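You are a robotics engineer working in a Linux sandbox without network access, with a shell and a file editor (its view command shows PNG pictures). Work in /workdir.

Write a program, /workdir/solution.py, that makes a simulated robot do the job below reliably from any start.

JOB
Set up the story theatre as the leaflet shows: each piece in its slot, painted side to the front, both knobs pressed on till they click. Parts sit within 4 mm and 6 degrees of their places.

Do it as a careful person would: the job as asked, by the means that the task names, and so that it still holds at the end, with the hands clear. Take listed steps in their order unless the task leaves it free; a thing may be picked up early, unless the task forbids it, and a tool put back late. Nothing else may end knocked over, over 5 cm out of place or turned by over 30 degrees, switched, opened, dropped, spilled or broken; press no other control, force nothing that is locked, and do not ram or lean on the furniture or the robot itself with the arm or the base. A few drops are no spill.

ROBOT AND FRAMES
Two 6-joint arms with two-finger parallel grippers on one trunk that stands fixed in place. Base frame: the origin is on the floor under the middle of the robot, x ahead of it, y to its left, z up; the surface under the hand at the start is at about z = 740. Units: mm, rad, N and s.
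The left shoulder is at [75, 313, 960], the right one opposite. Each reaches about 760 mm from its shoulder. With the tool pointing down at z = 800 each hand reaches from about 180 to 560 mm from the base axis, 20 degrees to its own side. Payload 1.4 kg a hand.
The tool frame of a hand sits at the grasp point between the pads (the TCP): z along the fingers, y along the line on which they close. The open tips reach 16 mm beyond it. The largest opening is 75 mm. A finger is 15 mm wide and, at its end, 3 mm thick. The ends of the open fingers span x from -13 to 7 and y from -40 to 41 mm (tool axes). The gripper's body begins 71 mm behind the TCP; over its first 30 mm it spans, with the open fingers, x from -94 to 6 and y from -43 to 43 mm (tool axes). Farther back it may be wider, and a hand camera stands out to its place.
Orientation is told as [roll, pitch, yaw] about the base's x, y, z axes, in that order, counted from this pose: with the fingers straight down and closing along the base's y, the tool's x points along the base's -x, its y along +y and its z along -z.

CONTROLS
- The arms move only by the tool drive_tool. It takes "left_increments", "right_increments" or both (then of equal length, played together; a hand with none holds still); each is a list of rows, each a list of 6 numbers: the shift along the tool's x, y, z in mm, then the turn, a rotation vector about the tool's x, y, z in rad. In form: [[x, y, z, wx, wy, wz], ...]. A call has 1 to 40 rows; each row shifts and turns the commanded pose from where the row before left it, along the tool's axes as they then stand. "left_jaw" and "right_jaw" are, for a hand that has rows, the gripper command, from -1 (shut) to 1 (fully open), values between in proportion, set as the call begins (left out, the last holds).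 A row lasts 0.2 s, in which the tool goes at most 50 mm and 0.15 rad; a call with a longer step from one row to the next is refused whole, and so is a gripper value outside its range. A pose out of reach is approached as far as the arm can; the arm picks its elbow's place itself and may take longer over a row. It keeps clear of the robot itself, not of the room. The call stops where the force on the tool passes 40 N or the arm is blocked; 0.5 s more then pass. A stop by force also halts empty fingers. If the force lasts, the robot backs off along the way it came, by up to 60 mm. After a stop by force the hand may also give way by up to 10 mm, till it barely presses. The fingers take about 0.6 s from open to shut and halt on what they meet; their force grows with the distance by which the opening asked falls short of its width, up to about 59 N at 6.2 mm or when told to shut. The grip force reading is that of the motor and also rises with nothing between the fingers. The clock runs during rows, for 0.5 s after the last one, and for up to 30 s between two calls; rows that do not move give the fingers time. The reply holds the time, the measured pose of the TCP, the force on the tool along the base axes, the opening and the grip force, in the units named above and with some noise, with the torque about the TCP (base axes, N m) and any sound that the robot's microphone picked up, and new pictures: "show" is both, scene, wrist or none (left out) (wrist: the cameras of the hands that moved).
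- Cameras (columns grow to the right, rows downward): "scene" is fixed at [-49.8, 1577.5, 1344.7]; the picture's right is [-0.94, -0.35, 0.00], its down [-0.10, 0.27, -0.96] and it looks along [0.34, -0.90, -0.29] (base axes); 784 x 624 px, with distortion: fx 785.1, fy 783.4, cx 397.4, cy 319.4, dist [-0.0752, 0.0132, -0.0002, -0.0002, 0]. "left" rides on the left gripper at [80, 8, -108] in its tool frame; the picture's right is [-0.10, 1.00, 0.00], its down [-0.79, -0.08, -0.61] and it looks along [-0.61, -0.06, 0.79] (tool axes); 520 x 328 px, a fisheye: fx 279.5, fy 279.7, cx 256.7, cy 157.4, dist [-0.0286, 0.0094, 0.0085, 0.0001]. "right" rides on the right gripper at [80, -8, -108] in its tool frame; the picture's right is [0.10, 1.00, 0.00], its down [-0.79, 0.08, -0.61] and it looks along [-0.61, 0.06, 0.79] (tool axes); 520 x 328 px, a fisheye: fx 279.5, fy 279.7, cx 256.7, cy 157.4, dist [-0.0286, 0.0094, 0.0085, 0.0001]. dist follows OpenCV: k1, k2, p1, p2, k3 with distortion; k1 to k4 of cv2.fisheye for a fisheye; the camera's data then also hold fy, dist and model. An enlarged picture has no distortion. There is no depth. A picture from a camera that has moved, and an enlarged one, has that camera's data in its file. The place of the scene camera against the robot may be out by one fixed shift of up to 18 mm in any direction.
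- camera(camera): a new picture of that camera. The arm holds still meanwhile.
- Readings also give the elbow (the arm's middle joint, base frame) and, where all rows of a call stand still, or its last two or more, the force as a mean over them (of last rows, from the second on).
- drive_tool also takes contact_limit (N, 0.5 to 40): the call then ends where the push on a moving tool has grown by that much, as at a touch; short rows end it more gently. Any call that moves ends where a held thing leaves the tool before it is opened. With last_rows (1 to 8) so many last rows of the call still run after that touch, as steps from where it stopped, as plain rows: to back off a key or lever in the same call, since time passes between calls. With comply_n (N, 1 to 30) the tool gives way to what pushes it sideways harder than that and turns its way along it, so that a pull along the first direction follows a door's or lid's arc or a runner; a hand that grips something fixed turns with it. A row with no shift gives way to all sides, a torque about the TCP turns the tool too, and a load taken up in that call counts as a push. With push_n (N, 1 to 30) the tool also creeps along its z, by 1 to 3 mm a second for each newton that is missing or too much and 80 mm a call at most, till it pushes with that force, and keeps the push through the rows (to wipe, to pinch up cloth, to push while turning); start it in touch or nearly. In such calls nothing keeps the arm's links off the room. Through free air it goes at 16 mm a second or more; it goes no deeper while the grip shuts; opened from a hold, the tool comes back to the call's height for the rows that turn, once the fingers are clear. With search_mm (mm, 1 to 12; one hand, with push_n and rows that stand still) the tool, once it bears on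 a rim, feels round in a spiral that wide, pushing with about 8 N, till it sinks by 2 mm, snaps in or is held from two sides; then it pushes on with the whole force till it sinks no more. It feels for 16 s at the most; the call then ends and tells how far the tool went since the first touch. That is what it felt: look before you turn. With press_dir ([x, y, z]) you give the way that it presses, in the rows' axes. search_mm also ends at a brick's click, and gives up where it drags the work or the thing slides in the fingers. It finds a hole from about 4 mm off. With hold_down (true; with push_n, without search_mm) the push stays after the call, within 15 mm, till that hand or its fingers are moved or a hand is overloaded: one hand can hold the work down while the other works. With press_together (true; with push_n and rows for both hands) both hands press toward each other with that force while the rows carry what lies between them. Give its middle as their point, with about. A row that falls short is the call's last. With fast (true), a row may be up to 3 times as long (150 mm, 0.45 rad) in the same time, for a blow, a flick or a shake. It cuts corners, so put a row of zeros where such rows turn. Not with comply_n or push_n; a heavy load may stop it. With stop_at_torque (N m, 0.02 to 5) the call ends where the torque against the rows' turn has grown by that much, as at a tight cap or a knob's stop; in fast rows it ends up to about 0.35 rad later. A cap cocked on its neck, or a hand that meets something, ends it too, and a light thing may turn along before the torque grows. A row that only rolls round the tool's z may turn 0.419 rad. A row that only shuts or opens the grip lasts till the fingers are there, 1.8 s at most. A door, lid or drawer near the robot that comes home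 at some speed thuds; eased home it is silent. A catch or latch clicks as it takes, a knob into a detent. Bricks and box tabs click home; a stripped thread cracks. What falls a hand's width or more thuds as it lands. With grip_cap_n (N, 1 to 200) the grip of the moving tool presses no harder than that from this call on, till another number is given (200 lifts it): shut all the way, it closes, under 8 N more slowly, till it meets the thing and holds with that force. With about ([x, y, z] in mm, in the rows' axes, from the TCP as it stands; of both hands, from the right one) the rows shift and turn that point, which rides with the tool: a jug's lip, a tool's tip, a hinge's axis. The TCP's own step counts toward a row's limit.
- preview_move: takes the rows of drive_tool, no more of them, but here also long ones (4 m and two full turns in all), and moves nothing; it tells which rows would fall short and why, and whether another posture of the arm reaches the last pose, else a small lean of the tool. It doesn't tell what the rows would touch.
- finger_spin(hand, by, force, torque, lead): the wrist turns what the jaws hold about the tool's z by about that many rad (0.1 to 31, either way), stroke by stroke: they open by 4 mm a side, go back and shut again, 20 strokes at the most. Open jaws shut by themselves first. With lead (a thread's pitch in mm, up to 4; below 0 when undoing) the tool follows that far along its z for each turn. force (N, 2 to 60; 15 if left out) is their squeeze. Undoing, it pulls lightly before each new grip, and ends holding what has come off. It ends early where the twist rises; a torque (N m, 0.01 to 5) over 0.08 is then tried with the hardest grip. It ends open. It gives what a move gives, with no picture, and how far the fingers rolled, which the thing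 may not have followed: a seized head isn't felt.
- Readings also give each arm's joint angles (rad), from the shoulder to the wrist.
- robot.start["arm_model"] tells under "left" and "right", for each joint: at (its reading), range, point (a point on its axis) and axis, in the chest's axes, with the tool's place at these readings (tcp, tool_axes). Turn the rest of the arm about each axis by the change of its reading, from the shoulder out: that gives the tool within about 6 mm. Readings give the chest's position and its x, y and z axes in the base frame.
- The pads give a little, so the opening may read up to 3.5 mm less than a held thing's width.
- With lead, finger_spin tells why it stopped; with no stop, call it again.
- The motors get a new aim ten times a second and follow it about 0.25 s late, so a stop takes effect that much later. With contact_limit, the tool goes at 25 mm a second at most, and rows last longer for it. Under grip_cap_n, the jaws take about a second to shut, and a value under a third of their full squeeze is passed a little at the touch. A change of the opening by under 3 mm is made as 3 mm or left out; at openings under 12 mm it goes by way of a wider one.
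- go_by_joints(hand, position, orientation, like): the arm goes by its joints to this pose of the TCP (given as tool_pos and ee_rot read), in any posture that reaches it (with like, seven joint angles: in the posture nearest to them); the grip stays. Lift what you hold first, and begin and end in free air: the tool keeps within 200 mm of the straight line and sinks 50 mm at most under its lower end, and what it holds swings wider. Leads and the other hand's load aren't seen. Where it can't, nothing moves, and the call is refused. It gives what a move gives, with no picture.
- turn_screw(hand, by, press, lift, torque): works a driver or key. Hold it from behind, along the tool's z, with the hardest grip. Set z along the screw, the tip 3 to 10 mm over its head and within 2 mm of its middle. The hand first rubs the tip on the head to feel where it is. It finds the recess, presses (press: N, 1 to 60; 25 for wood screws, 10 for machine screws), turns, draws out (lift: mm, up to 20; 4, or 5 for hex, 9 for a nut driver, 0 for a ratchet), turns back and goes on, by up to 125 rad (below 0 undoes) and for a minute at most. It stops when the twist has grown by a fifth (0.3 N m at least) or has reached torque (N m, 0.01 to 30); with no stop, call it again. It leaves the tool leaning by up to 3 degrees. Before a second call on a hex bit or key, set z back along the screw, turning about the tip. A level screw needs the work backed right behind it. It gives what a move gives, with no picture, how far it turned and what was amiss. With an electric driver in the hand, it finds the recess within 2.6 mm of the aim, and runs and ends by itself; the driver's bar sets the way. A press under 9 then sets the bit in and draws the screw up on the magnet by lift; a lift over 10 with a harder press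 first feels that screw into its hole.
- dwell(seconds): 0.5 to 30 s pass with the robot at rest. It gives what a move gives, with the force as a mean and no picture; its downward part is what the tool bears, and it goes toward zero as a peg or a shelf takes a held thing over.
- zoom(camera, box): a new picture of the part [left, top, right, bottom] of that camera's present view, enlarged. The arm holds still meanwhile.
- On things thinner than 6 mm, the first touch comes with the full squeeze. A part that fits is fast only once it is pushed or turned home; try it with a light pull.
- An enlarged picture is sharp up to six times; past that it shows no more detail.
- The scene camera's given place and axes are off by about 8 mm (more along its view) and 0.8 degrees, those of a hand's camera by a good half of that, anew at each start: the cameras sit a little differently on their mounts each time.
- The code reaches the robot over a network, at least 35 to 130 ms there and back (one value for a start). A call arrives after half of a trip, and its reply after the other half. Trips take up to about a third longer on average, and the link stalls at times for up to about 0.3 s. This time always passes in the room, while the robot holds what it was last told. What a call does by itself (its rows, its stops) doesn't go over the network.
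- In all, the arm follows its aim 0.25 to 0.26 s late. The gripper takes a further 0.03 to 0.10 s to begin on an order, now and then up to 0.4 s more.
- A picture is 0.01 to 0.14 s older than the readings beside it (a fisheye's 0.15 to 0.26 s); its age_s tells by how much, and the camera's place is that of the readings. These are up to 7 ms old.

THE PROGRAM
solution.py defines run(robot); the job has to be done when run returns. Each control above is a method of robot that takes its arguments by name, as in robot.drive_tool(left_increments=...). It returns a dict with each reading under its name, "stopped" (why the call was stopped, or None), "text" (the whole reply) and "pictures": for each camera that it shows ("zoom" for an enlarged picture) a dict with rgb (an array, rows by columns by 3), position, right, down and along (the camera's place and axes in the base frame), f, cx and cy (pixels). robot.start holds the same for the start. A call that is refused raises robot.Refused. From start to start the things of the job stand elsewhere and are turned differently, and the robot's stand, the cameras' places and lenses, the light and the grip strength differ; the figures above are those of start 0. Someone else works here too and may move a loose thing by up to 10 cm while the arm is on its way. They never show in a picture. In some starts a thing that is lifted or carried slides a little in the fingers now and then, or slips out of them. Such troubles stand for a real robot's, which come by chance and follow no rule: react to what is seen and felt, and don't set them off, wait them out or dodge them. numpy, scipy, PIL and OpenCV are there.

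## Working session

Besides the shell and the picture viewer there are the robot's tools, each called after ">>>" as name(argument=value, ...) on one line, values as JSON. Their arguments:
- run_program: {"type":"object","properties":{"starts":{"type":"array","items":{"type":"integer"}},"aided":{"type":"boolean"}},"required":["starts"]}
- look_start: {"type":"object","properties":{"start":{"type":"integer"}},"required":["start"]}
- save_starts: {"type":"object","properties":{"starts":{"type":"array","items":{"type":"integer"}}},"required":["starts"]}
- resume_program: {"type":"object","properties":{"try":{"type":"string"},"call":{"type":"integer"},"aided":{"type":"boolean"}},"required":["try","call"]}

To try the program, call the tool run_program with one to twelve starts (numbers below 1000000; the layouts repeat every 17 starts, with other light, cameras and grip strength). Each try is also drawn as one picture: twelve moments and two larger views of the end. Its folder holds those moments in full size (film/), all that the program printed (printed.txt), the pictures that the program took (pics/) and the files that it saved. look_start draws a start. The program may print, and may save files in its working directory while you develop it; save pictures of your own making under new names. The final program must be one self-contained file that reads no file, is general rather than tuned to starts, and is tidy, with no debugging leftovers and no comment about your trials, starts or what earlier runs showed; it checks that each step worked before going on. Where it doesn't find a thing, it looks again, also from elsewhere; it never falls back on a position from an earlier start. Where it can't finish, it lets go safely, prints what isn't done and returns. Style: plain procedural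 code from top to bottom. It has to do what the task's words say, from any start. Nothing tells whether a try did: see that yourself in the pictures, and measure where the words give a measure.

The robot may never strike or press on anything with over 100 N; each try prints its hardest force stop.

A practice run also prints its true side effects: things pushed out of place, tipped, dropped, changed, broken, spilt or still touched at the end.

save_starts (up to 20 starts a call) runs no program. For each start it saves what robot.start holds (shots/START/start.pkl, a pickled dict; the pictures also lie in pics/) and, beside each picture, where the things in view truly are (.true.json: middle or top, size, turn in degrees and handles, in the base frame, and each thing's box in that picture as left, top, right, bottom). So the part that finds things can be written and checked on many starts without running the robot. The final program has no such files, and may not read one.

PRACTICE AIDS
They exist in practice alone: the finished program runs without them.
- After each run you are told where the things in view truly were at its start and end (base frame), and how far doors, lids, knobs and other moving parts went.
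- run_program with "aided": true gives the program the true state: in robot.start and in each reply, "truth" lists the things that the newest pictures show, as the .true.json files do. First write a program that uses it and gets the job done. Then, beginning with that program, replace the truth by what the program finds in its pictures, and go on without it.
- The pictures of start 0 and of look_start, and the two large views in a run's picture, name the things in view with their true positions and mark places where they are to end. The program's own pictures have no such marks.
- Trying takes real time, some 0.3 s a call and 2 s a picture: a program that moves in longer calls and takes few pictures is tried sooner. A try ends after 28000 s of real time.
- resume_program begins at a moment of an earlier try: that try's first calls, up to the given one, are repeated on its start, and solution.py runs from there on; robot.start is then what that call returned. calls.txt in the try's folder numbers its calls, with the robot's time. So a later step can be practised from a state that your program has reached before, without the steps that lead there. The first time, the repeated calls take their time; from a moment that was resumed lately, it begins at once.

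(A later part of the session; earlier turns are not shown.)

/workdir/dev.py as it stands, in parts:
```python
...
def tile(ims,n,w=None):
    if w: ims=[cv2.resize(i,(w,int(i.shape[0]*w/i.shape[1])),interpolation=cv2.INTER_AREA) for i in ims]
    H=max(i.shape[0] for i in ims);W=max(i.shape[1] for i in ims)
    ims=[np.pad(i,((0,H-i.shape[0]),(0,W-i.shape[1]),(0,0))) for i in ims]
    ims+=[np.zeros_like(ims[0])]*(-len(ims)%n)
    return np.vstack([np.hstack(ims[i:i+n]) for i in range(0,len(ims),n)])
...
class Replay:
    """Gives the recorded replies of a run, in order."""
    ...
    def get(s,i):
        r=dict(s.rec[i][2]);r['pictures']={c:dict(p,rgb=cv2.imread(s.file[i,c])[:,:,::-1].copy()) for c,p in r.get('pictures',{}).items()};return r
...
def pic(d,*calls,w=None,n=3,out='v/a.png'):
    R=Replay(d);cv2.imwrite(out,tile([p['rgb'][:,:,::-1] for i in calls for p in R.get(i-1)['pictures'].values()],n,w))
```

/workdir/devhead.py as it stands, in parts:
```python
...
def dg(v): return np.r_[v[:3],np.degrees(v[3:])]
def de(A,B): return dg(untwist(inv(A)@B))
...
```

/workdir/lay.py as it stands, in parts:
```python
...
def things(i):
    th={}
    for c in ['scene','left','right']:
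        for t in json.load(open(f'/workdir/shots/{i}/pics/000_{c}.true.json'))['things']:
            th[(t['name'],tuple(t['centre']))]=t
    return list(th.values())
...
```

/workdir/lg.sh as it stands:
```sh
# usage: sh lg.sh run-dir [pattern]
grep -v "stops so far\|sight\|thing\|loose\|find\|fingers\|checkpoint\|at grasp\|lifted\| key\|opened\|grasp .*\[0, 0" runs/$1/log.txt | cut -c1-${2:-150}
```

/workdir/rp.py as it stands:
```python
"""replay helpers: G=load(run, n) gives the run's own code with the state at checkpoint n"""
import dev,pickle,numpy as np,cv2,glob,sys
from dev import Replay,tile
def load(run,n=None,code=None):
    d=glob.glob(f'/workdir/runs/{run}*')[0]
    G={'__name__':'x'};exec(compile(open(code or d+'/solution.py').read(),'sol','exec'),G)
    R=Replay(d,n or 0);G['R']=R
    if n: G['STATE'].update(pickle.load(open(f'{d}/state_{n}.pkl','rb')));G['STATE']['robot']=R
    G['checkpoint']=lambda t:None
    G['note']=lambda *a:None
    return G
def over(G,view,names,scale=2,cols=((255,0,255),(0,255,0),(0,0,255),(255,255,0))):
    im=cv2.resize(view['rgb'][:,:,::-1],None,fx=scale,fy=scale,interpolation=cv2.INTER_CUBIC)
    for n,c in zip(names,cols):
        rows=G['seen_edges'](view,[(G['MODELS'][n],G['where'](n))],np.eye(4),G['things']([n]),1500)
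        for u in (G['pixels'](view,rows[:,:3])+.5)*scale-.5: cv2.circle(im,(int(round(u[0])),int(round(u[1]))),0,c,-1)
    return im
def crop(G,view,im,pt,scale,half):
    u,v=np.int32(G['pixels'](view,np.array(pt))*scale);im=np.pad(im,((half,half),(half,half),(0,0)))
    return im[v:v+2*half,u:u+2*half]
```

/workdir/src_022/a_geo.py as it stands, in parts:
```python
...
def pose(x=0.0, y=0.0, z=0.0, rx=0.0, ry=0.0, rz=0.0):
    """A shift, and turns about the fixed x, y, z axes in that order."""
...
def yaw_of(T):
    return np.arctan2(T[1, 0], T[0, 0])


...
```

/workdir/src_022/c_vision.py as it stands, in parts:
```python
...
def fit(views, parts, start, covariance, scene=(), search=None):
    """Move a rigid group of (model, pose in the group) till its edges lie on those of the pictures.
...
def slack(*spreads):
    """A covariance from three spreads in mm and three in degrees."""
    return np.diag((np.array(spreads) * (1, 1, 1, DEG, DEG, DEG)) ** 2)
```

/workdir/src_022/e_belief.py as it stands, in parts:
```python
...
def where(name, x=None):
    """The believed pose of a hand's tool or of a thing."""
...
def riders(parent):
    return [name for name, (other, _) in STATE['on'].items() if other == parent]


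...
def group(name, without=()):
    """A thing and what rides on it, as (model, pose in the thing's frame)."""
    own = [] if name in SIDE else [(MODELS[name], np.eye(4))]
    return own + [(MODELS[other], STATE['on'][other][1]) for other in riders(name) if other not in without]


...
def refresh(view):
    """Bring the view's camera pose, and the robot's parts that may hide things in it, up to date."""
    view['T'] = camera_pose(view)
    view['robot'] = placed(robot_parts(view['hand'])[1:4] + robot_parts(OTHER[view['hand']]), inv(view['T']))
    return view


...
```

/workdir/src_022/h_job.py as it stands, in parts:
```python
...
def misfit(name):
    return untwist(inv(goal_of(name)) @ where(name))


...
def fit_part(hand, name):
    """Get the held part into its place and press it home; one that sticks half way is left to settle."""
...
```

```bash
cd /workdir && sed -n 95,202p src/c_vision.py
```

```text
    index = np.flatnonzero(keep & (np.abs((to_eye * along).sum(1)) < 0.97) & in_picture(view, uv))
    index = index[np.sort(np.unique(uv[index] // 2 @ (1, 1000), return_index=True)[1])]
    lifted = apply(T, (at + 0.3 * (n1 + n2) + 0.5 * to_eye)[index])
    covers = placed(parts, T) + list(scene) + placed(view['robot'], view['T'])
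    index = index[~hidden(view['T'][:3, 3], lifted, covers)]
    return rows[index[np.linspace(0, len(index) - 1, min(most, len(index))).astype(int)]]


def edge_motion(view, T, rows):
    """The samples' pixels, their normals in the picture, and how the pixels move with a twist of T."""
    at = rows[:, :3]
    uv = pixels(view, apply(T, at))
    pull = np.stack([(pixels(view, apply(T, at + 0.05 * axis)) - uv) / 0.05 for axis in np.eye(3)], 2)
    tangent = (pull * rows[:, None, 3:6]).sum(2)
    normal = tangent[:, ::-1] * (1, -1) / (norm(tangent)[:, None] + 1e-9)
    return uv, normal, np.concatenate([pull, np.cross(at[:, None], pull)], 2)


def distances_from_edges(rgb, within=True):
    """For each of eight directions, every pixel's distance from an edge of about that direction."""
    smooth = cv2.GaussianBlur(rgb, (0, 0), 1.1)
    gx, gy = cv2.Sobel(smooth, cv2.CV_32F, 1, 0), cv2.Sobel(smooth, cv2.CV_32F, 0, 1)
    angle = np.arctan2(2 * (gx * gy).sum(2), (gx * gx - gy * gy).sum(2)) / 2
    edge = (cv2.Canny(smooth, 20, 36, L2gradient=True) > 0) & within
    near = [edge & (np.abs(wrap(2 * (angle - k * np.pi / 8))) < 0.75) for k in range(8)]
    return np.array([cv2.distanceTransform(np.uint8(~m), cv2.DIST_L2, 3) for m in near]).clip(0, 1000)


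def direction_of(normal):
    return np.round(np.arctan2(normal[:, 1], normal[:, 0]) * 8 / np.pi).astype(int) % 8


def rough_fit(views, parts, T, covariance, scene):
    """Try many poses within the covariance, and close in on those whose edges lie nearest to the pictures'."""
    random = np.random.default_rng(0)
    sets = [(view, seen_edges(view, parts, T, scene, 200)) for view in views]
    sets = [(view, rows) for view, rows in sets if len(rows)]
    start, hold = T, np.linalg.inv(covariance)
    for _ in range(7 if sets else 0):
        steps = random.standard_normal((1500, 6)) @ np.linalg.cholesky(covariance).T * 1.2
        motions = [edge_motion(view, T, rows) for view, rows in sets]
        moves = [np.float32(J) @ np.float32(steps.T) for _, _, J in motions]
        size = max(move.std() for move in moves)
        if size < 0.8:
            break
        scores = []
        for (view, _), (uv, normal, _), move in zip(sets, motions, moves):
            if 'distances' not in view:
                view['distances'] = distances_from_edges(view['rgb'])
            distances, k = view['distances'], direction_of(normal)
            u = np.clip(uv[:, :1] + move[:, 0] + 0.5, 0, distances.shape[2] - 1).astype(int)
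            v = np.clip(uv[:, 1:] + move[:, 1] + 0.5, 0, distances.shape[1] - 1).astype(int)
            scores.append(1 / (1 + (distances[k[:, None], v, u] / max(1.5, 0.3 * size)) ** 2))
        away = steps + untwist(inv(start) @ T)
        score = np.concatenate(scores).mean(0) - 0.002 * ((away @ hold) * away).sum(1)
        best = steps[np.argsort(-score)[:30]]
        T, covariance = T @ twist(best[:10].mean(0)), np.cov(best.T) + 0.03 * covariance
    return T


def match_edges(view, uv, normal, side, reach):
    """For each sample the offset (pixels) of the picture's likeliest edge along the normal, and a weight."""
    offsets = np.arange(-2 * math.ceil(reach) - 4, 2 * math.ceil(reach) + 5) / 2
    line = uv[:, None] + offsets[:, None] * normal[:, None]
    tone = sum(sample(view['tone'], line + s * normal[:, None, ::-1] * (1, -1)) for s in (-1.2, 0, 1.2)) / 3
    step = tone[:, 4:] - tone[:, :-4]
    strength = 100 * norm(step) / np.sqrt(tone.mean((1, 2))[:, None] + 0.05)
    strength[(step[..., 2] * side[:, None] < -1e-6) | ~in_picture(view, line[:, 2:-2], 1)] = 0
    offsets, before, here, after = offsets[3:-3], strength[:, :-2], strength[:, 1:-1], strength[:, 2:]
    peak = (here >= before) & (here > after) & (here > 5)
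    rows, best = np.arange(len(uv)), (peak * here / (here + 25) * np.exp(-(offsets / reach) ** 2)).argmax(1)
    before, here, after = before[rows, best], here[rows, best], after[rows, best]
    fine = 0.25 * (after - before) / np.maximum(2 * here - before - after, 1e-3)
    return offsets[best] + np.clip(fine, -0.3, 0.3), peak[rows, best] * here / (here + 15)


def fit(views, parts, start, covariance, scene=(), search=None):
    """Move a rigid group of (model, pose in the group) till its edges lie on those of the pictures.

    The covariance tells how far it may be from the start, along and about its own axes.
    Gives the pose, the share of the edges that were met, and the new covariance."""
    hold, sets = np.linalg.inv(covariance), []
    T = rough_fit(views, parts, start, covariance if search is None else np.linalg.inv(hold + np.linalg.inv(search)), scene)
    for round_, reach in enumerate((4, 3, 2, 1.5, 1.5)):
        if round_ in (0, 3):
            sets = [(view, seen_edges(view, parts, T, scene)) for view in views]
            sets = [(view, rows) for view, rows in sets if len(rows)]
        if sum(len(rows) for _, rows in sets) < 15:
            return start, 0.0, covariance
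        matches = []
        for view, rows in sets:
            uv, normal, J = edge_motion(view, T, rows)
            J = (J * normal[:, :, None]).sum(1)
            offset, weight = match_edges(view, uv, normal, (J[:, :3] * rows[:, 12:15]).sum(1), reach)
            matches.append((J, offset, weight, np.full(len(J), min(1, 100 / len(J)))))
        J, offset, weight, worth = map(np.concatenate, zip(*matches))
        away, step = untwist(inv(start) @ T), np.zeros(6)
        for scale in (0.7 * reach, 0.45 * reach, 0.35 * reach, 0.35 * reach):
            w = worth * weight / (1 + ((offset - J @ step) / scale) ** 2) ** 2 / (0.5 * reach) ** 2
            H = J.T @ (J * w[:, None]) + hold
            step = np.linalg.solve(H, J.T @ (w * offset) - hold @ away)
        T = T @ twist(step)
    return T, float(np.mean((np.abs(offset - J @ step) < 1) & (weight > 0.3))), np.linalg.inv(H)


def slack(*spreads):
    """A covariance from three spreads in mm and three in degrees."""
    return np.diag((np.array(spreads) * (1, 1, 1, DEG, DEG, DEG)) ** 2)
```

```bash
cd /workdir && cat > t20.py <<'E'
from rp import *
G=load('022_start54',575);g=type('G',(),{'__getattr__':lambda s,k:G[k]})()
_s=G['sight']
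def sight(view,name,without=(),above=-100):
    if name=='stage':
        T0=g.where('stage');g.refresh(view)
        best=None
        for rx,ry in ((0,0),(-3,0),(0,-3),(-5,-3),(0,3),(3,0)):
            S=T0@g.pose(z=abs(rx)*1.3+abs(ry)*2.5,rx=rx*g.DEG,ry=ry*g.DEG)
            T,sh,_=g.fit([view],g.group('stage'),S,g.slack(4,4,4,2,1.5,2),g.things(['stage']+g.riders('stage')))
            if best is None or sh>best[0]: best=sh,T
        print(G['R'].i,view['hand'],round(best[0],2),g.de(T0,best[1]),'stage',T0[:2,3],round(g.yaw_of(T0)/g.DEG,1))
    return _s(view,name,without,above)
G['sight']=sight
print(G['STATE']['edge'],g.where('tray')[:2,3],g.yaw_of(g.where('tray'))/g.DEG)
try: g.fit_part('right','right pillar')
except Exception as e: print(e)
E
python3 t20.py; python3 - <<'E'
import lay
for i in range(17):
    T=lay.things(i)
    print(i,[ (t['name'],t.get('centre'),t.get('size')) for t in T if 'table' in t['name']])
    break
print({t['name'] for t in T})
E
for i in 51 52 53 54 55 56 57 58 59 60 61 62; do grep -h "'stage': array" runs/022_start$i/log.txt | cut -c1-40;  grep -h "working place" runs/022_start$i/log.txt | head -1; done
```

```text
(159.89757231063524, 0) [ 336.63 -276.79] -91.85153214848249
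577 right 0.85 [-0.53  0.36  1.18 -0.22  0.9  -0.01] stage [332.66  51.9 ] -93.7
590 right 0.8 [ 3.31  0.91 -1.23  0.04 -0.05  0.06] stage [332.87  51.87] -93.7
590 left 0.83 [-1.44 -0.78 -0.   -0.18  0.13 -0.15] stage [333.48  50.41] -93.5
595 right 0.71 [-2.75 -4.26  7.65  4.64  0.15  0.43] stage [333.57  51.03] -93.6
595 left 0.53 [ 3.64 -1.79  8.8   8.3   0.05 -0.01] stage [333.57  51.03] -93.6
('the stage is not where it had been', 'stage')
0 []
{'toy hare', 'toy barn', 'theatre stage', 'stage pillar', 'apple tree', 'meadow gate', 'meadow backdrop', 'toy sheep', 'round knob', 'stage arch', 'left stage curtain', 'toy duck', 'right stage curtain', 'theatre tray'}
[18] (291.90909090909093, -0.02272727272
[18] working place [379.91   0.   -90.01]
[18] (153.61593044729327, 0) {'stage': a
[18] working place [330.03 -91.6  -89.89]
[18] (244.97297297297297, 0.027027027027
[18] working place [332.97  25.25 -90.  ]
[18] (159.89757231063524, 0) {'stage': a
[18] working place [330.    26.07 -90.04]
[18] (304.0, 0.0) {'stage': array([ 478.
[18] working place [392.   -57.42 -90.04]
[18] (240.0, 0.0) {'stage': array([467.,
[18] working place [330.     0.   -90.01]
[18] (184.0, 0.0) {'stage': array([369.,
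[18] working place [329.99 -25.68 -90.04]
[19] (184.0, 0.0) {'stage': array([398.,
[19] working place [329.99  41.4  -89.95]
[18] (288.1747572815534, -0.009708737864
[32] working place [376.17   0.   -90.01]
[19] (232.0, 0.0) {'stage': array([523.,
[19] working place [329.96  46.7  -89.96]
[19] (184.0, 0.0) {'stage': array([371.,
[19] working place [329.99  90.13 -89.88]
[20] (304.0, 0.0) {'stage': array([562.,
[47] working place [392.   117.92 -89.84]
```

```bash
cd /workdir && python3 - <<'E'
import re,glob
import collections
cnt=collections.Counter()
for f in sorted(glob.glob('runs/022_*/log.txt')):
    L=[l for l in open(f) if re.search(r'measured|corner|true|pressed|TROUBLE| key',l)]
    for i,l in enumerate(L):
        if 'corner' in l: c=l.split('corner')[1][:9]
        if 'true' in l:
            name=re.search(r'measured ([a-z ]+) \[',L[i-1]).group(1)
            nxt=[x for x in L[i+1:i+9] if ' key' not in x][0]
            ok='pressed' in nxt
            cnt[name,ok]+=1
            keys=[x for x in L[i+1:i+7] if ' key' in x]
            z=re.findall(r'\[([^\]]*)\]',keys[-1])[2].split()[-1] if keys else None
            if 'pillar' in name or not ok: print(f[9:16],name,c,'lean',L[i-1].split('[')[2].split(']')[0].split()[3:],l.split('true')[1].strip(),'z after',z,'OK' if ok else '---')
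print(cnt)
E
```

```text
start51 backdrop  (-1, 1)  lean ['-17.43', '-1.44', '0.67'] [-10.75  -2.13   0.01] z after -2.04 ---
start51 left pillar  (-1, 1)  lean ['-11.63', '-4.16', '-1.11'] [ 1.01  1.43 -3.46] z after -9.67 OK
start51 right pillar  (1, -1)  lean ['15.11', '3.49', '-0.98'] [-0.25  1.64 -3.93] z after -10.78 OK
start52 left pillar  (-1, 1)  lean ['-12.16', '-2.88', '0.72'] [-0.09 -0.65 -4.62] z after -9.18 OK
start52 right pillar  (1, -1)  lean ['11.58', '3.71', '-1.2'] [-0.17  1.   -4.27] z after -12.89 OK
start53 duck  (-1, -1) lean ['23.27', '0.02', '0.53'] [-13.27  -1.91   0.09] z after -2.41 ---
start53 left pillar  (-1, 1)  lean ['-9.09', '-2.46', '-0.65'] [-11.54  -3.84   0.85] z after -1.36 ---
start53 left pillar  (-1, 1)  lean ['-10.19', '-2.98', '0.31'] [-0.33 -0.17 -4.56] z after -8.64 OK
start53 right pillar  (1, -1)  lean ['13.36', '3.95', '-1.45'] [ 0.26  0.44 -4.06] z after -11.61 OK
start54 duck  (-1, -1) lean ['22.26', '-1.08', '0.06'] [-3.63  2.23 -4.96] z after 0.02 ---
start54 duck  (-1, -1) lean ['21.67', '-1.04', '0.09'] [-4.49  6.62  0.29] z after -3.34 ---
start54 duck  (-1, -1) lean ['23.02', '-3.39', '-1.55'] [-11.36   2.71  -0.32] z after -2.3 ---
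start54 duck  (-1, -1) lean ['22.51', '-0.64', '-0.42'] [-6.26  1.95 -0.28] z after -3.61 ---
start54 left pillar  (-1, 1)  lean ['-11.93', '-3.21', '-1.22'] [0.57 0.33 0.01] z after -9.6 OK
start54 right pillar  (1, 1) 1 lean ['-13.38', '4.34', '0.18'] [ 0.63  0.96 -5.66] z after -2.4 ---
start54 right pillar  (1, 1) 1 lean ['-15.19', '4.67', '0.4'] [ 0.4   1.12 -5.1 ] z after -1.25 ---
start54 right pillar  (1, 1) 1 lean ['-15.15', '4.18', '0.33'] [ 0.46  1.21 -5.24] z after -2.83 ---
start54 right pillar  (1, 1) 1 lean ['-14.84', '4.02', '0.42'] [-0.06  1.08 -5.8 ] z after -1.82 ---
start54 right pillar  (1, 1) 1 lean ['-15.14', '4.31', '0.58'] [-0.23  0.87 -4.78] z after -3.04 ---
start54 right pillar  (1, 1) 1 lean ['-14.66', '4.39', '0.1'] [ 0.14  0.81 -4.76] z after -2.18 ---
start54 right pillar  (1, 1) 1 lean ['-14.7', '4.82', '0.53'] [-0.11  0.79 -4.72] z after -0.53 ---
start55 duck  (-1, -1) lean ['24.29', '-4.02', '-0.69'] [-4.83  0.56  0.11] z after -2.45 ---
start55 duck  (-1, -1) lean ['24.49', '-4.3', '-0.94'] [-2.43  1.47 -0.15] z after -2.9 ---
start55 gate  (-1, -1) lean ['24.8', '-4.55', '-0.89'] [-4.82  1.89 -0.54] z after -1.88 ---
start55 left pillar  (-1, 1)  lean ['-10.01', '-3.08', '-0.26'] [-0.    1.42 -1.63] z after -1.66 ---
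start55 left pillar  (-1, 1)  lean ['-8.77', '-3.75', '-0.74'] [ 0.05 -0.41 -2.52] z after -6.46 OK
start55 right pillar  (1, -1)  lean ['11.62', '2.5', '-0.87'] [-0.63  0.84 -1.66] z after -11.79 OK
start56 left pillar  (-1, 1)  lean ['-9.98', '-2.42', '-0.06'] [-0.58 -0.32 -4.86] z after -8.02 OK
start56 right pillar  (1, -1)  lean ['14.24', '3.53', '-0.37'] [-0.35  2.64 -4.56] z after -10.37 OK
start57 duck  (-1, -1) lean ['22.31', '-3.76', '0.56'] [-0.34  1.34 -3.63] z after -2.92 ---
start57 duck  (-1, -1) lean ['21.93', '-3.73', '0.72'] [-0.24  1.31 -3.66] z after -2.36 ---
start57 sheep  (-1, -1) lean ['22.26', '-3.55', '0.64'] [-0.87  1.31 -3.43] z after -4.09 ---
start57 sheep  (-1, -1) lean ['22.27', '0.23', '0.24'] [ 0.74  0.99 -0.42] z after -2.65 ---
start57 backdrop  (-1, 1)  lean ['-23.61', '-0.28', '-0.28'] [-4.19 -0.7  -4.37] z after -2.12 ---
start57 backdrop  (-1, 1)  lean ['-16.73', '-3.16', '0.41'] [-2.41  1.36 -1.82] z after -2.65 ---
start57 right curtain  (-1, -1) lean ['22.25', '-5.47', '1.27'] [-1.3   1.13 -3.31] z after -2.82 ---
start57 right curtain  (-1, -1) lean ['21.02', '-5.11', '1.25'] [-0.28  0.7  -2.83] z after -1.96 ---
start57 left pillar  (-1, 1)  lean ['-11.38', '-3.81', '0.07'] [-0.31  1.26 -1.48] z after -1.28 ---
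start57 left pillar  (-1, 1)  lean ['-12.62', '-2.84', '-0.4'] [-0.27  2.46 -1.47] z after 1.59 ---
start57 left pillar  (-1, 1)  lean ['-10.63', '-3.4', '-0.17'] [ 0.05  4.19 -1.54] z after -6.52 OK
start57 right pillar  (1, -1)  lean ['13.4', '4.15', '-0.96'] [-0.02  1.16 -5.15] z after -10.74 OK
start58 right curtain  (1, -1)  lean ['24.46', '5.', '0.24'] [-0.56  1.36 -4.28] z after -1.37 ---
start58 left pillar  (-1, 1)  lean ['-11.77', '-4.58', '0.32'] [ 0.49  1.51 -4.23] z after -5.78 ---
start58 right pillar  (1, -1)  lean ['14.14', '3.87', '-0.97'] [-0.29  1.14 -5.84] z after -11.93 OK
start59 backdrop  (-1, 1)  lean ['-16.27', '-1.3', '0.77'] [-10.74   0.74  -0.14] z after -1.65 ---
start59 backdrop  (-1, 1)  lean ['-14.72', '-1.38', '0.97'] [-6.97 -0.14 -0.23] z after -3.79 ---
start59 backdrop  (1, 1) 1 lean ['-12.55', '-0.22', '0.59'] [ 0.36 -0.5  -1.07] z after -1.69 ---
start59 backdrop  (1, 1) 1 lean ['-12.86', '-0.18', '0.28'] [ 1.29 -2.22 -0.27] z after -1.93 ---
start59 backdrop  (-1, 1)  lean ['-16.03', '-1.13', '1.17'] [-8.44 -1.34 -0.14] z after -1.94 ---
start59 backdrop  (-1, 1)  lean ['-15.44', '-1.59', '0.82'] [-3.56  0.2  -0.15] z after -4.51 ---
start59 backdrop  (1, 1) 1 lean ['-15.04', '-0.18', '0.11'] [-0.23 -1.01 -2.44] z after -1.69 ---
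start59 backdrop  (1, 1) 1 lean ['-12.79', '-0.17', '0.29'] [-1.98 -2.11 -0.77] z after -5.88 ---
start59 left pillar  (-1, 1)  lean ['-10.05', '-4.36', '-0.56'] [ 0.63 -0.29 -3.94] z after -9.93 OK
start59 right pillar  (1, -1)  lean ['15.03', '3.27', '-0.82'] [-0.2   1.45 -4.59] z after -12.49 OK
start60 hare  (-1, -1) lean ['23.61', '-2.87', '0.21'] [-0.15  1.59 -3.92] z after 0.87 ---
start60 right curtain  (1, -1)  lean ['23.81', '4.49', '-0.41'] [-0.58  1.26 -4.29] z after -1.99 ---
start60 left pillar  (-1, 1)  lean ['-10.16', '-3.5', '-0.42'] [ 0.3   0.14 -4.34] z after -9.49 OK
start60 right pillar  (1, -1)  lean ['14.17', '3.34', '-0.06'] [-0.01  2.54 -4.77] z after -11.95 OK
start62 backdrop  (-1, 1)  lean ['-15.63', '-2.77', '0.21'] [-1.62 -0.57 -0.31] z after -1.39 ---
start62 left pillar  (-1, 1)  lean ['-14.56', '-1.2', '1.06'] [-0.69  1.11 -3.63] z after -12.54 OK
start62 right pillar  (-1, -1) lean ['15.71', '-2.37', '0.85'] [ 5.4  -0.74 -0.92] z after -11.25 OK
Counter({('hare', True): 12, ('duck', True): 12, ('sheep', True): 12, ('barn', True): 12, ('gate', True): 12, ('tree', True): 12, ('backdrop', False): 12, ('backdrop', True): 11, ('left curtain', True): 11, ('right curtain', True): 11, ('left pillar', True): 10, ('right pillar', True): 10, ('duck', False): 9, ('right pillar', False): 7, ('left pillar', False): 5, ('right curtain', False): 4, ('sheep', False): 2, ('gate', False): 1, ('hare', False): 1})
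```

```bash
cd /workdir && sh lg.sh 022_start62 170 | awk -F'[][]' '$2>=660 && $2<=800' | grep -v "guess" | head -120
```

```text
[662] over 1 [False False] [ 0.15 -0.   -0.   -0.01  0.23 -0.13]
[663]  peck [ 1.37 -2.13  9.19 -0.8  -0.6  -0.27] [ 1.53 -1.95  2.42] None
[664]  peck [ 3.   -3.06  9.09 -1.08 -0.93 -0.2 ] [-0.56  1.    3.79] None
[666] measured left knob [-0.14  0.95  8.6  -1.04 -0.97  0.09] 
[669] measured left knob [ 1.02 -2.26 12.95  0.27  0.61 -0.25] 
[673] over -1 [False False] [ 0.13  0.35  0.02 -0.16 -0.18 -0.03]
[674]  peck [ 2.95 -1.39  8.79 -0.73 -0.74  0.05] [-0.04  0.53  1.93] None
[675]  peck [ 2.98 -1.65  8.89 -0.83 -0.79  0.06] [-0.21  0.37  3.78] None
[677] measured left knob [ 2.62  0.07  8.99 -0.86 -0.73  0.46] 
[680] measured left knob [ 0.34 -3.3  11.63 -0.22  0.05  0.19] 
[686] over -1 [False False] [ 0.56 -0.05  0.14 -0.15 -0.   -0.17]
[687]  peck [ 3.36 -2.21  9.01 -0.83 -0.76  0.41] [ 1.19 -1.41  3.  ] None
[688]  peck [ 4.37 -3.42  9.06 -1.14 -0.92  0.44] [ 0.97 -1.42  4.07] None
[690] measured left knob [ 1.75  0.86  8.92 -1.14 -0.99  0.68] 
[693] measured left knob [ 0.99 -1.92 12.54  0.28  0.54  0.01] 
[698] over 1 [False False] [ 0.51 -0.08  0.41 -0.21  0.01 -0.15]
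[699]  peck [ 3.4  -1.5   8.47 -0.62 -0.76  0.23] [ 2.22 -1.92  1.77] None
[700]  peck [ 4.47 -1.38  4.36 -0.7  -0.85  0.34] [ 1.04 -0.97  2.78] None
[701]  peck [ 4.13 -1.38  1.47 -0.83 -0.83  0.23] [-0.61  0.17  3.84] None
[703] measured left knob [-2.97  4.47  0.43 -0.76 -0.92  0.46] 
[704] knob 6 [-1.94 -1.67  0.16 -0.76  0.54  0.05] [ 0.1  -6.33  8.42] None
[705] knob 10 [-1.68 -2.85  0.42 -0.85  0.68  0.01] [-0.94 -5.02 10.46] None
[706] knob 14 [ 0.14 -4.55 -1.04 -1.45 -0.25 -0.16] [-1.3  -3.96 15.37] None
[707] knob 18 [ 1.39 -3.94 -2.21 -1.4  -0.6  -0.25] [ 0.45 -4.9  18.47] None
[708] knob 22 [ 3.18 -2.78 -5.27 -0.91 -1.28 -0.04] [-0.85 -5.16 21.77] None
[709] knob 26 [ 2.92 -3.37 -8.17 -1.21 -0.69  0.03] [-0.23 -5.86 26.59] None
[710] knob 29 [ 1.92 -3.65 -8.93 -1.25 -0.62  0.07] [ 0.05 -5.6  30.99] None
[712] wider l stage 6 0.36 0.67 [ 1.51 -1.25  0.01]
[712] wider l stage 3 0.67 0.59 [3.43 5.94 0.05]
[712] measured left knob [-2.7   2.29 -0.88 -2.56 -0.2  -0.78] 
[713] knob 6 [-5.31  6.77  3.86  3.44  2.54  0.92] [-1.52  0.1   8.57] None
[714] knob 10 [-3.57  4.51  3.35  1.66  0.95 -0.18] [-0.61 -2.2  11.82] None
[715] knob 14 [-2.4   0.04  2.96 -0.06  0.36 -0.22] [-1.02 -4.5  15.03] None
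[716] knob 18 [-0.32 -1.71  2.66 -0.54  0.43 -0.32] [-0.41 -7.81 18.66] None
[717] knob 22 [ 1.72 -1.25 -1.28 -0.49 -1.05 -0.14] [-0.39 -4.81 21.56] None
[718] knob 26 [ 1.99 -3.23 -2.16 -1.32 -0.61  0.05] [-0.16 -7.32 27.06] None
[719] knob 29 [ 1.69 -5.36 -2.47 -1.81 -0.63  0.12] [-0.79 -6.9  30.22] None
[721] wider l stage 6 0.59 0.5 [ 0.29 -2.8  -0.01]
[721] wider l stage 3 0.59 0.51 [ 1.91  1.74 -0.  ]
[721] wider rz stage 6 0.68 0.63 [-2.34 -0.21 -0.  ]
[721] wider rz stage 3 0.68 0.64 [3.77 0.8  0.  ]
[721] measured left knob [-3.01 -0.94 -2.83 -2.06 -0.4   0.27] 
[722] knob 6 [-4.13  5.55  2.23  3.02  1.95  0.96] [ 0.27 -2.    8.31] None
[723] knob 10 [-1.72  3.62  1.87  1.18  0.7  -0.13] [-0.31 -3.03 11.91] None
[724] knob 14 [-1.07  0.95  1.64 -0.01  0.16 -0.38] [ 1.11 -5.98 15.11] None
[725] knob 18 [ 0.84 -0.69  0.44 -0.52 -0.3  -0.28] [-0.31 -7.59 18.28] None
[726] knob 22 [ 2.8  -0.92 -2.02 -0.32 -0.65  0.18] [-0.57 -8.01 22.03] None
[727] knob 26 [ 1.88 -4.36 -3.63 -1.37 -0.68  0.07] [-0.23 -7.35 27.02] None
[728] knob 29 [ 1.75 -6.72 -4.2  -2.64 -0.8  -0.13] [ 0.61 -6.   30.28] None
[730] wider l stage 6 0.48 0.6 [ 0.11  2.02 -0.02]
[730] wider l stage 3 0.48 0.52 [ 7.57 11.16  0.04]
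[730] wider rz stage 6 0.35 0.47 [-4.33 -4.54  0.01]
[730] wider rz stage 3 0.35 0.63 [3.87 2.56 0.03]
[733] wider l stage 6 0.53 0.53 [ 1.03 -2.44 -0.02]
[733] wider l stage 3 0.53 0.49 [2.74 1.58 0.01]
[733] wider rz stage 6 0.51 0.61 [-0.84  0.78  0.  ]
[733] wider rz stage 3 0.51 0.58 [ 2.02 -1.59 -0.01]
[733] measured left knob [-5.22 -2.   -3.52 -3.03 -0.61 -2.83] 
[734] knob 6 [-2.73  7.59  2.46  4.17  1.27  0.05] [ 0.22 -0.95  9.48] None
[735] knob 10 [ 0.67  5.55  1.93  1.69  0.17 -0.01] [ 3.45 -4.51 11.26] None
[736] knob 14 [ 1.32  1.6   1.48  0.33 -0.39 -0.11] [ 0.26 -5.54 15.23] None
[737] knob 18 [ 2.53 -2.08  0.81 -0.96 -0.73  0.01] [-0.46 -5.51 18.69] None
[738] knob 22 [ 3.28 -4.12 -1.86 -1.43 -0.89  0.21] [-0.29 -5.64 21.55] None
[739] knob 26 [ 3.01 -8.63 -4.47 -2.89 -1.02  0.12] [ 0.81 -3.87 25.59] None
[740] knob 29 [  3.02 -11.28  -5.49  -3.73  -1.12   0.21] [ 1.44 -1.1  29.54] None
[742] wider l stage 6 0.19 0.24 [-0.71  1.91 -0.01]
[742] wider l stage 3 0.19 0.2 [12.57 21.56  0.07]
[742] wider rz stage 6 0.18 0.43 [ 3.44  3.38 -0.03]
[742] wider rz stage 3 0.18 0.51 [22.36 18.12  0.09]
[742] TROUBLE the stage is not where it had been
[745] wider r stage 6 0.56 0.53 [10.2   6.12  0.01]
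[745] wider r stage 3 0.56 0.57 [-0.21 -0.69  0.  ]
[755] TROUBLE the left knob cannot be handed over
[755] grasp left left knob [0.35, -12, 0.0, 0.3, 0.27]
[758] wider l stage 6 0.64 0.66 [-0.04  0.09 -0.  ]
[758] wider l stage 3 0.64 0.68 [-0.81 -0.89  0.  ]
[762] wider l stage 6 0.6 0.61 [-0.05  0.11  0.  ]
[762] wider l stage 3 0.6 0.61 [ 0.24 -0.54  0.  ]
[764] shut 19.2 [-0.78  1.77 -0.19 -0.26 -0.3   0.61]
[770] wider l stage 6 0.66 0.62 [-2.56 -0.3   0.  ]
[770] wider l stage 3 0.66 0.71 [2.94 0.43 0.  ]
[770] wider rz stage 6 0.3 0.17 [-0.31  0.64  0.  ]
[770] wider rz stage 3 0.3 0.48 [37.64 20.54  0.17]
[770] measured left knob [-6.28 -7.03 43.39 -0.17  0.29  0.54] 
[773] wider l stage 6 0.47 0.59 [-2.52 -0.81 -0.01]
[773] wider l stage 3 0.47 0.56 [0.61 1.95 0.  ]
[773] wider rz stage 6 0.22 0.2 [-2.11 -0.93  0.02]
[773] wider rz stage 3 0.22 0.48 [32.68 16.67  0.2 ]
[773] TROUBLE the stage is not where it had been
[776] wider r tray 6 0.72 0.68 [ 0.44  0.03 -0.  ]
[776] wider r tray 3 0.72 0.66 [-3.93  3.55  0.01]
[776] wider r stage 6 0.59 0.62 [-0.44 -0.54 -0.  ]
[776] wider r stage 3 0.59 0.6 [ 0.21 -0.09  0.  ]
[780] wider l stage 6 0.61 0.61 [-1.11 -0.29  0.  ]
[780] wider l stage 3 0.61 0.62 [0.84 0.27 0.  ]
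[780] wider rz stage 6 0.26 0.33 [-0.08  0.06  0.  ]
[780] wider rz stage 3 0.26 0.33 [16.59 11.67  0.08]
[780] measured left knob [-2.16 -4.26 45.48 -0.06 -0.41  0.01] 
[783] wider l stage 6 0.49 0.48 [-0.65 -0.56  0.  ]
[783] wider l stage 3 0.49 0.5 [0.15 0.19 0.  ]
[783] wider rz stage 6 0.2 0.23 [-1.98 -1.64  0.01]
[783] wider rz stage 3 0.2 0.33 [17.24 15.17  0.08]
[783] TROUBLE the stage is not where it had been
[786] wider r tray 6 0.52 0.64 [-0.17  0.18 -0.  ]
[786] wider r tray 3 0.64 0.67 [ 1.29  3.64 -0.  ]
[786] wider r stage 6 0.64 0.67 [3.35 2.49 0.  ]
[786] wider r stage 3 0.64 0.67 [-0.7  -0.17  0.  ]
[790] wider l stage 6 0.6 0.59 [-2.4  -1.63  0.  ]
[790] wider l stage 3 0.6 0.62 [1.12 2.24 0.  ]
[790] wider rz stage 6 0.27 0.28 [-0.5  -0.39 -0.  ]
[790] wider rz stage 3 0.27 0.24 [18.06 16.96  0.11]
[790] measured left knob [-0.94 -7.36 45.11 -0.19 -0.08  0.48] 
[793] wider l stage 6 0.51 0.53 [-1.   -1.85 -0.  ]
[793] wider l stage 3 0.51 0.52 [0.2  0.87 0.  ]
[793] wider rz stage 6 0.17 0.2 [-0.17 -0.14  0.  ]
[793] wider rz stage 3 0.17 0.37 [16.63 15.8   0.09]
[793] measured left knob [-3.16 -5.29 16.19 -0.18  0.05  0.86] 
[799] over -1 [False False] [ 0.27  2.55 -0.35 -0.22 -0.01  0.  ]
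[800]  peck [0.58 1.75 9.09 0.05 0.11 0.11] [-0.79 -0.62  2.15] None
```

```bash
cd /workdir && grep -n "KNOBS\|knob" src/b_models.py | cut -c1-220; sh lg.sh 022_start62 170 | awk -F'[][]' '$2>=610 && $2<=662' | grep -v "guess" | tail -22;  python3 -c "
import dev
dev.pic('runs/022_start62',666,690,703,712,721,702,w=430,n=3)"
```

```text
178:def knob_model():
216:PILLARS, KNOBS = ('left pillar', 'right pillar'), ('left knob', 'right knob')
217:LOOSE = {'arch': 'blue', **dict.fromkeys(KNOBS, 'yellow')}  # parts that may stand anywhere, and their colours
220:MODELS.update(dict.fromkeys(PILLARS, pillar_model()), **dict.fromkeys(KNOBS, knob_model()))
[610] grasp left left knob [-0.02, -42, 3.0, 0.25, 0.2]
[614] wider l tray 6 0.72 0.8 [ 0.14  0.24 -0.  ]
[620] shut 19.7 [-1.64 -0.13 -0.37  0.29  0.34 -0.26]
[626] measured left knob [ 5.85  0.04 47.14  0.18  0.19 -0.  ] 
[629] measured left knob [ 3.41 -0.85 14.06  0.03 -0.25 -0.14] 
[631] over -1 [False False] [ 0.2   0.19  0.31 -0.17 -0.13 -0.22]
[632]  peck [ 1.41 -1.94  9.97 -0.93 -0.47  0.22] [ 0.94 -0.13  3.33] None
[634] measured left knob [ 0.38 -0.15  9.76 -0.95 -0.46  0.29] 
[637] measured left knob [-0.85 -2.12 11.44 -0.51  0.67  0.3 ] 
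[640] over -1 [False False] [-0.02  0.52  0.22 -0.15  0.19  0.24]
[641]  peck [ 2.08 -0.74  9.16 -0.11 -0.49 -0.16] [ 0.77 -1.6   3.15] None
[642]  peck [ 2.18 -0.84  9.17 -0.21 -0.54 -0.26] [-0.25 -0.03  3.76] None
[644] measured left knob [ 2.35  0.14  9.2  -0.28 -0.48  0.01] 
[647] measured left knob [-1.11 -0.61 12.51  0.08  0.03 -0.38] 
[649] over 1 [False False] [ 0.25 -0.19 -0.3  -0.09  0.22  0.13]
[650]  peck [ 2.01 -0.58  8.82 -0.05 -0.38  0.04] [ 3.21 -2.9   3.29] None
[651]  peck [ 1.77 -0.36  8.92 -0.09 -0.31 -0.04] [ 2.57 -1.82  3.94] None
[653] measured left knob [ 1.85  0.7   9.05 -0.09 -0.37  0.06] 
[656] measured left knob [-0.96 -0.49 12.33  0.15  0.14 -0.11] 
[662] over 1 [False False] [ 0.15 -0.   -0.   -0.01  0.23 -0.13]
```

View /workdir/v/a.png

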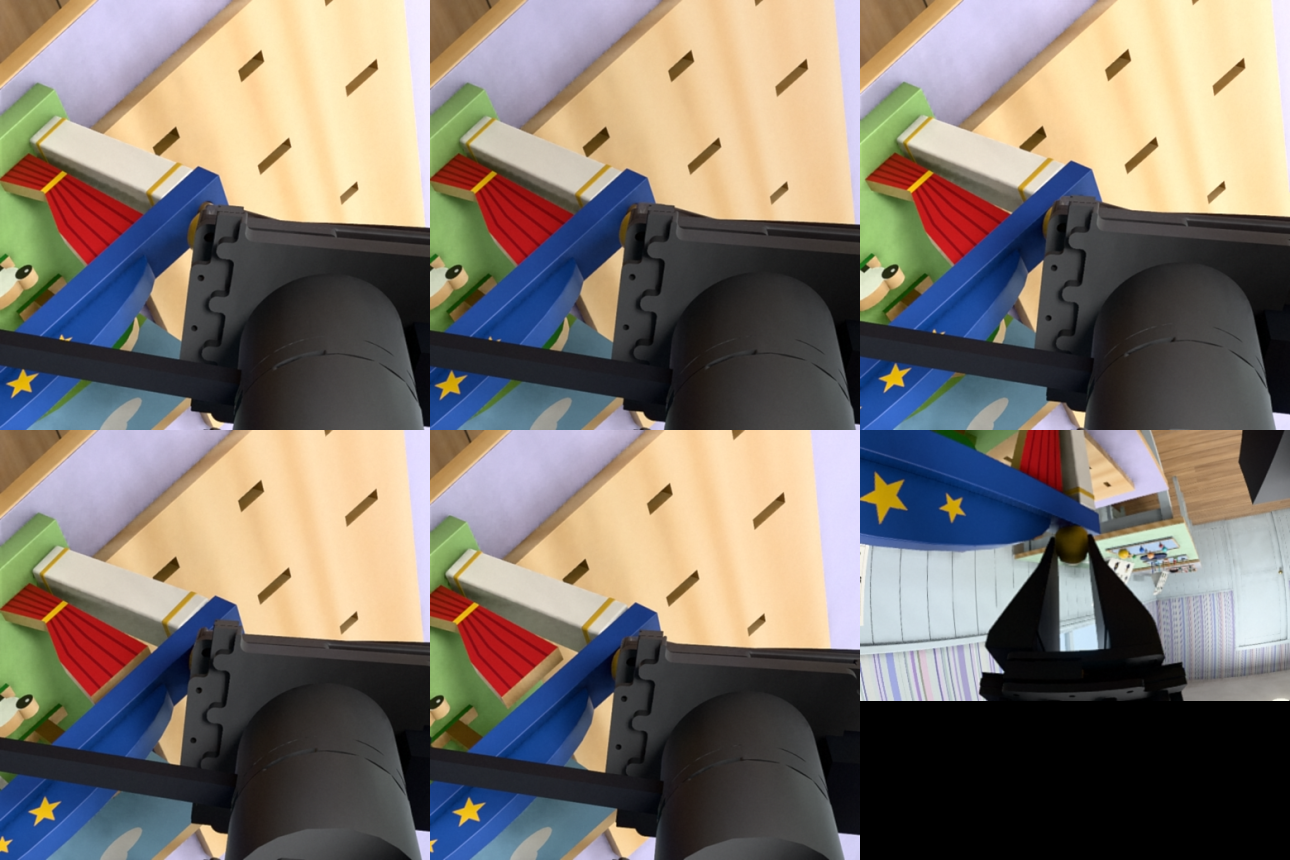

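```bash
cd /workdir && sed -n 160,192p src/b_models.py; python3 - <<'E'
import re,glob
for f in sorted(glob.glob('runs/022_*/log.txt')):
    out=[];cur=None
    for l in open(f):
        m=re.search(r'grasp (left|right) (arch|\w+ knob) \[[-\d.]+, (-?\d+), ([\d.]+)',l)
        if m: out.append(f' | {m[1][0]}:{m[2][:6]} t{m[3]} u{m[4][0]} ')
        if re.search(r'\] over -?1 ',l): out.append('.')
        m=re.search(r'\] knob (\d+) ',l)
        if m: last=m[1]
        if 'heard: snap' in l: out.append('S')
        if 'TROUBLE' in l and out: out.append('T')
    print(f[9:16],''.join(out))
E
```

```text
        for a, b, n in zip(square, np.roll(square, -1, 0), outward(square)):
            rows += edge_samples([*a, z], [*b, z], n, n)
    return make_model([body, tab, peg], rows)


def arch_model():
    bar = prism(rectangle(270, 22), 0, 16)
    crest = prism(oval(0, 16, 85, 24, 32)[:17], -6, 6, UPRIGHT)
    rows = prism_samples(bar, 3) + [row for row in prism_samples(crest, 3) if row[2] > 16.1]
    for x in (-122, 122):
        rows += rim_samples(oval(x, 0, 4.5, sides=16), 16, 2, True)
    t = np.arange(10) * np.pi / 5
    star = np.c_[-np.sin(t), np.cos(t)] * np.tile([[1], [0.42]], (5, 1))
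    for x, z, size, turn in [(*s, turn) for s in ((0, 26.5, 9), (-26, 24.5, 6), (26, 24.5, 6)) for turn in (0, np.pi)]:
        rows += list(moved_samples(rim_samples(star * size + (x, z), 6), pose(rz=turn) @ UPRIGHT))
    return make_model([bar, crest], rows)


def knob_model():
    profile = np.array([(0, 0), (9, 0), (10.2, 4), (10.3, 11), (8.5, 17), (5, 22), (0, 22)])
    normals, rows, half = outward(profile), [], np.pi / 24
    for t in np.arange(24) * 2 * half:
        for i in range(1, len(profile) - 1):
            (r, z), (r_up, z_up) = profile[i:i + 2]
            below, above = [np.array([n[0], 0, n[1]]) for n in normals[i - 1:i + 1]]
            left, right = pose(rz=t - half)[:3, :3], pose(rz=t + half)[:3, :3]
            mid = pose(rz=t)[:3, :3]
            rows += edge_samples(left @ (r, 0, z), right @ (r, 0, z), mid @ below, mid @ above, False, pitch=1.3)
            if r_up:
                rows += edge_samples(mid @ (r, 0, z), mid @ (r_up, 0, z_up), left @ above, right @ above, False, pitch=1.1)
    return make_model([prism(oval(0, 0, 8.5, sides=12), 0.5, 16)], rows)


start51  | r:arch t-12 u0  | r:arch t-18 u0 . | r:left k t-30 u3 .S | r:right  t-12 u0 .S
start52  | r:arch t-12 u0 ... | r:left k t-12 u0 T | r:left k t-12 u0 ....S | r:right  t-12 u0 .S
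start53  | r:arch t-12 u0  | r:arch t-18 u0 .. | r:left k t-30 u3 TTTTTTTT | r:right  t-12 u0 ..........TT | r:right  t-12 u0 ..........TT | r:right  t-6 u0 ....S | r:left k t-30 u3 TTTTTTTT
start54 
start55  | r:arch t-12 u0  | r:arch t-18 u0 . | r:left k t-18 u0 T | r:left k t-18 u0 T | r:left k t-18 u0 .S | r:right  t-12 u0 .S
start56  | r:arch t-12 u0 .. | r:left k t-24 u3 .S | r:right  t-12 u0 .S
start57  | r:arch t-12 u0 ... | r:left k t-18 u0 T | r:left k t-18 u0 .S | r:right  t-12 u0 .S
start58  | r:arch t-18 u0 .. | r:left k t-30 u3 .....S | r:right  t-12 u0 ...S
start59  | r:arch t-12 u0  | r:arch t-18 u0 . | r:left k t-30 u3 .....S | r:right  t-12 u0 ....S
start60  | r:arch t-24 u0  | r:arch t-18 u0 ... | r:left k t-36 u3 .S | r:right  t-12 u0 ..........TT | r:right  t-12 u0 T | r:right  t-12 u0 T | r:right  t-6 u0 ..S
start61 
start62  | r:arch t-30 u0 . | l:left k t-42 u3  | r:left k t-12 u0  | l:left k t-42 u3 .......TTT | l:left k t-12 u0 TT..........TT | l:left k t-24 u3 ..........T | r:right  t-18 u0 T | r:right  t-12 u0 TTTTTTT
```

```bash
cd /workdir && ls runs/022_start53 | grep state_6 | tr '\n' ' '; cat > t21.py <<'E'
from rp import *
run,n,hand,name=sys.argv[1],int(sys.argv[2]),sys.argv[3],sys.argv[4]
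G=load(run,n);g=type('G',(),{'__getattr__':lambda s,k:G[k]})()
ims=[]
_m=G['sight_held']
def sight_held(views,name):
    _m(views,name)
    for v in views:
        sc=4 if 'model' in v or v['rgb'].shape[1]==520 else 2
        im=over(G,v,[name,'arch',name.split()[0]+' pillar'],sc)
        ims.append(crop(G,v,im,g.where(name)[:3,3],sc,130))
    print(G['R'].i,g.dg(g.misfit(name)),len(views))
    if len(ims)>=12: raise Exception('enough')
G['sight_held']=sight_held
try: g.fit_part(hand,name)
except Exception as e: print(e)
cv2.imwrite('v/a.png',tile(ims,4,300))
E
python3 t21.py 022_start53 659 right "right knob"
```

```text
state_616.pkl state_625.pkl state_629.pkl state_630.pkl state_631.pkl state_632.pkl state_633.pkl state_634.pkl state_635.pkl state_655.pkl state_659.pkl 662 [ 3.27 -2.   16.25 -0.   -0.76  0.31] 2
672 [-0.08 -2.64 10.02 -0.11 -0.1   0.16] 2
675 [-1.75 -0.16 12.55  0.01  0.33 -0.12] 2
683 [-0.48  0.85 10.29 -0.01 -0.16  0.18] 2
686 [-0.32  0.41 10.84  0.21  0.05  0.22] 2
691 [-0.38  0.64 10.49  0.23  0.24  0.16] 2
enough
```

View /workdir/v/a.png

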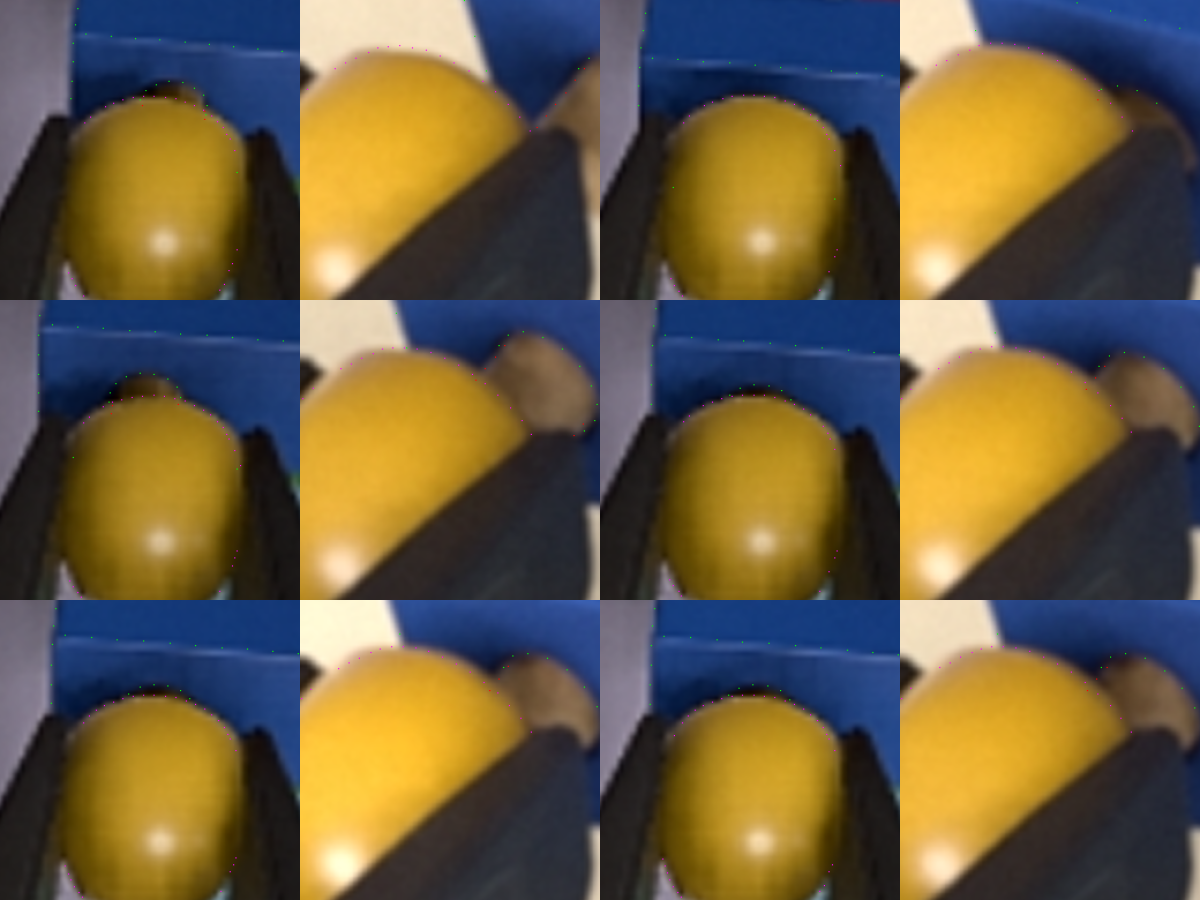

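```bash
cd /workdir && python3 - <<'E'
import dev,cv2,numpy as np
R=dev.Replay('runs/022_start62')
ims=[]
for i in (625,633,665,689,692,702,711,720,729,741,748,752):
    for j in range(i,i+6):
        p=R.get(j-1)['pictures']
        if 'left' in p:
            im=p['left']['rgb'][:,:,::-1];c=cv2.resize(im[85:185,205:305],None,fx=3,fy=3,interpolation=cv2.INTER_CUBIC)
            c=np.uint8(255*(c/255.)**.6);cv2.putText(c,str(j),(5,20),0,.6,(255,255,255),2);ims.append(c);break
cv2.imwrite('v/a.png',dev.tile(ims,4,280))
E
```

```text
(no output)
```

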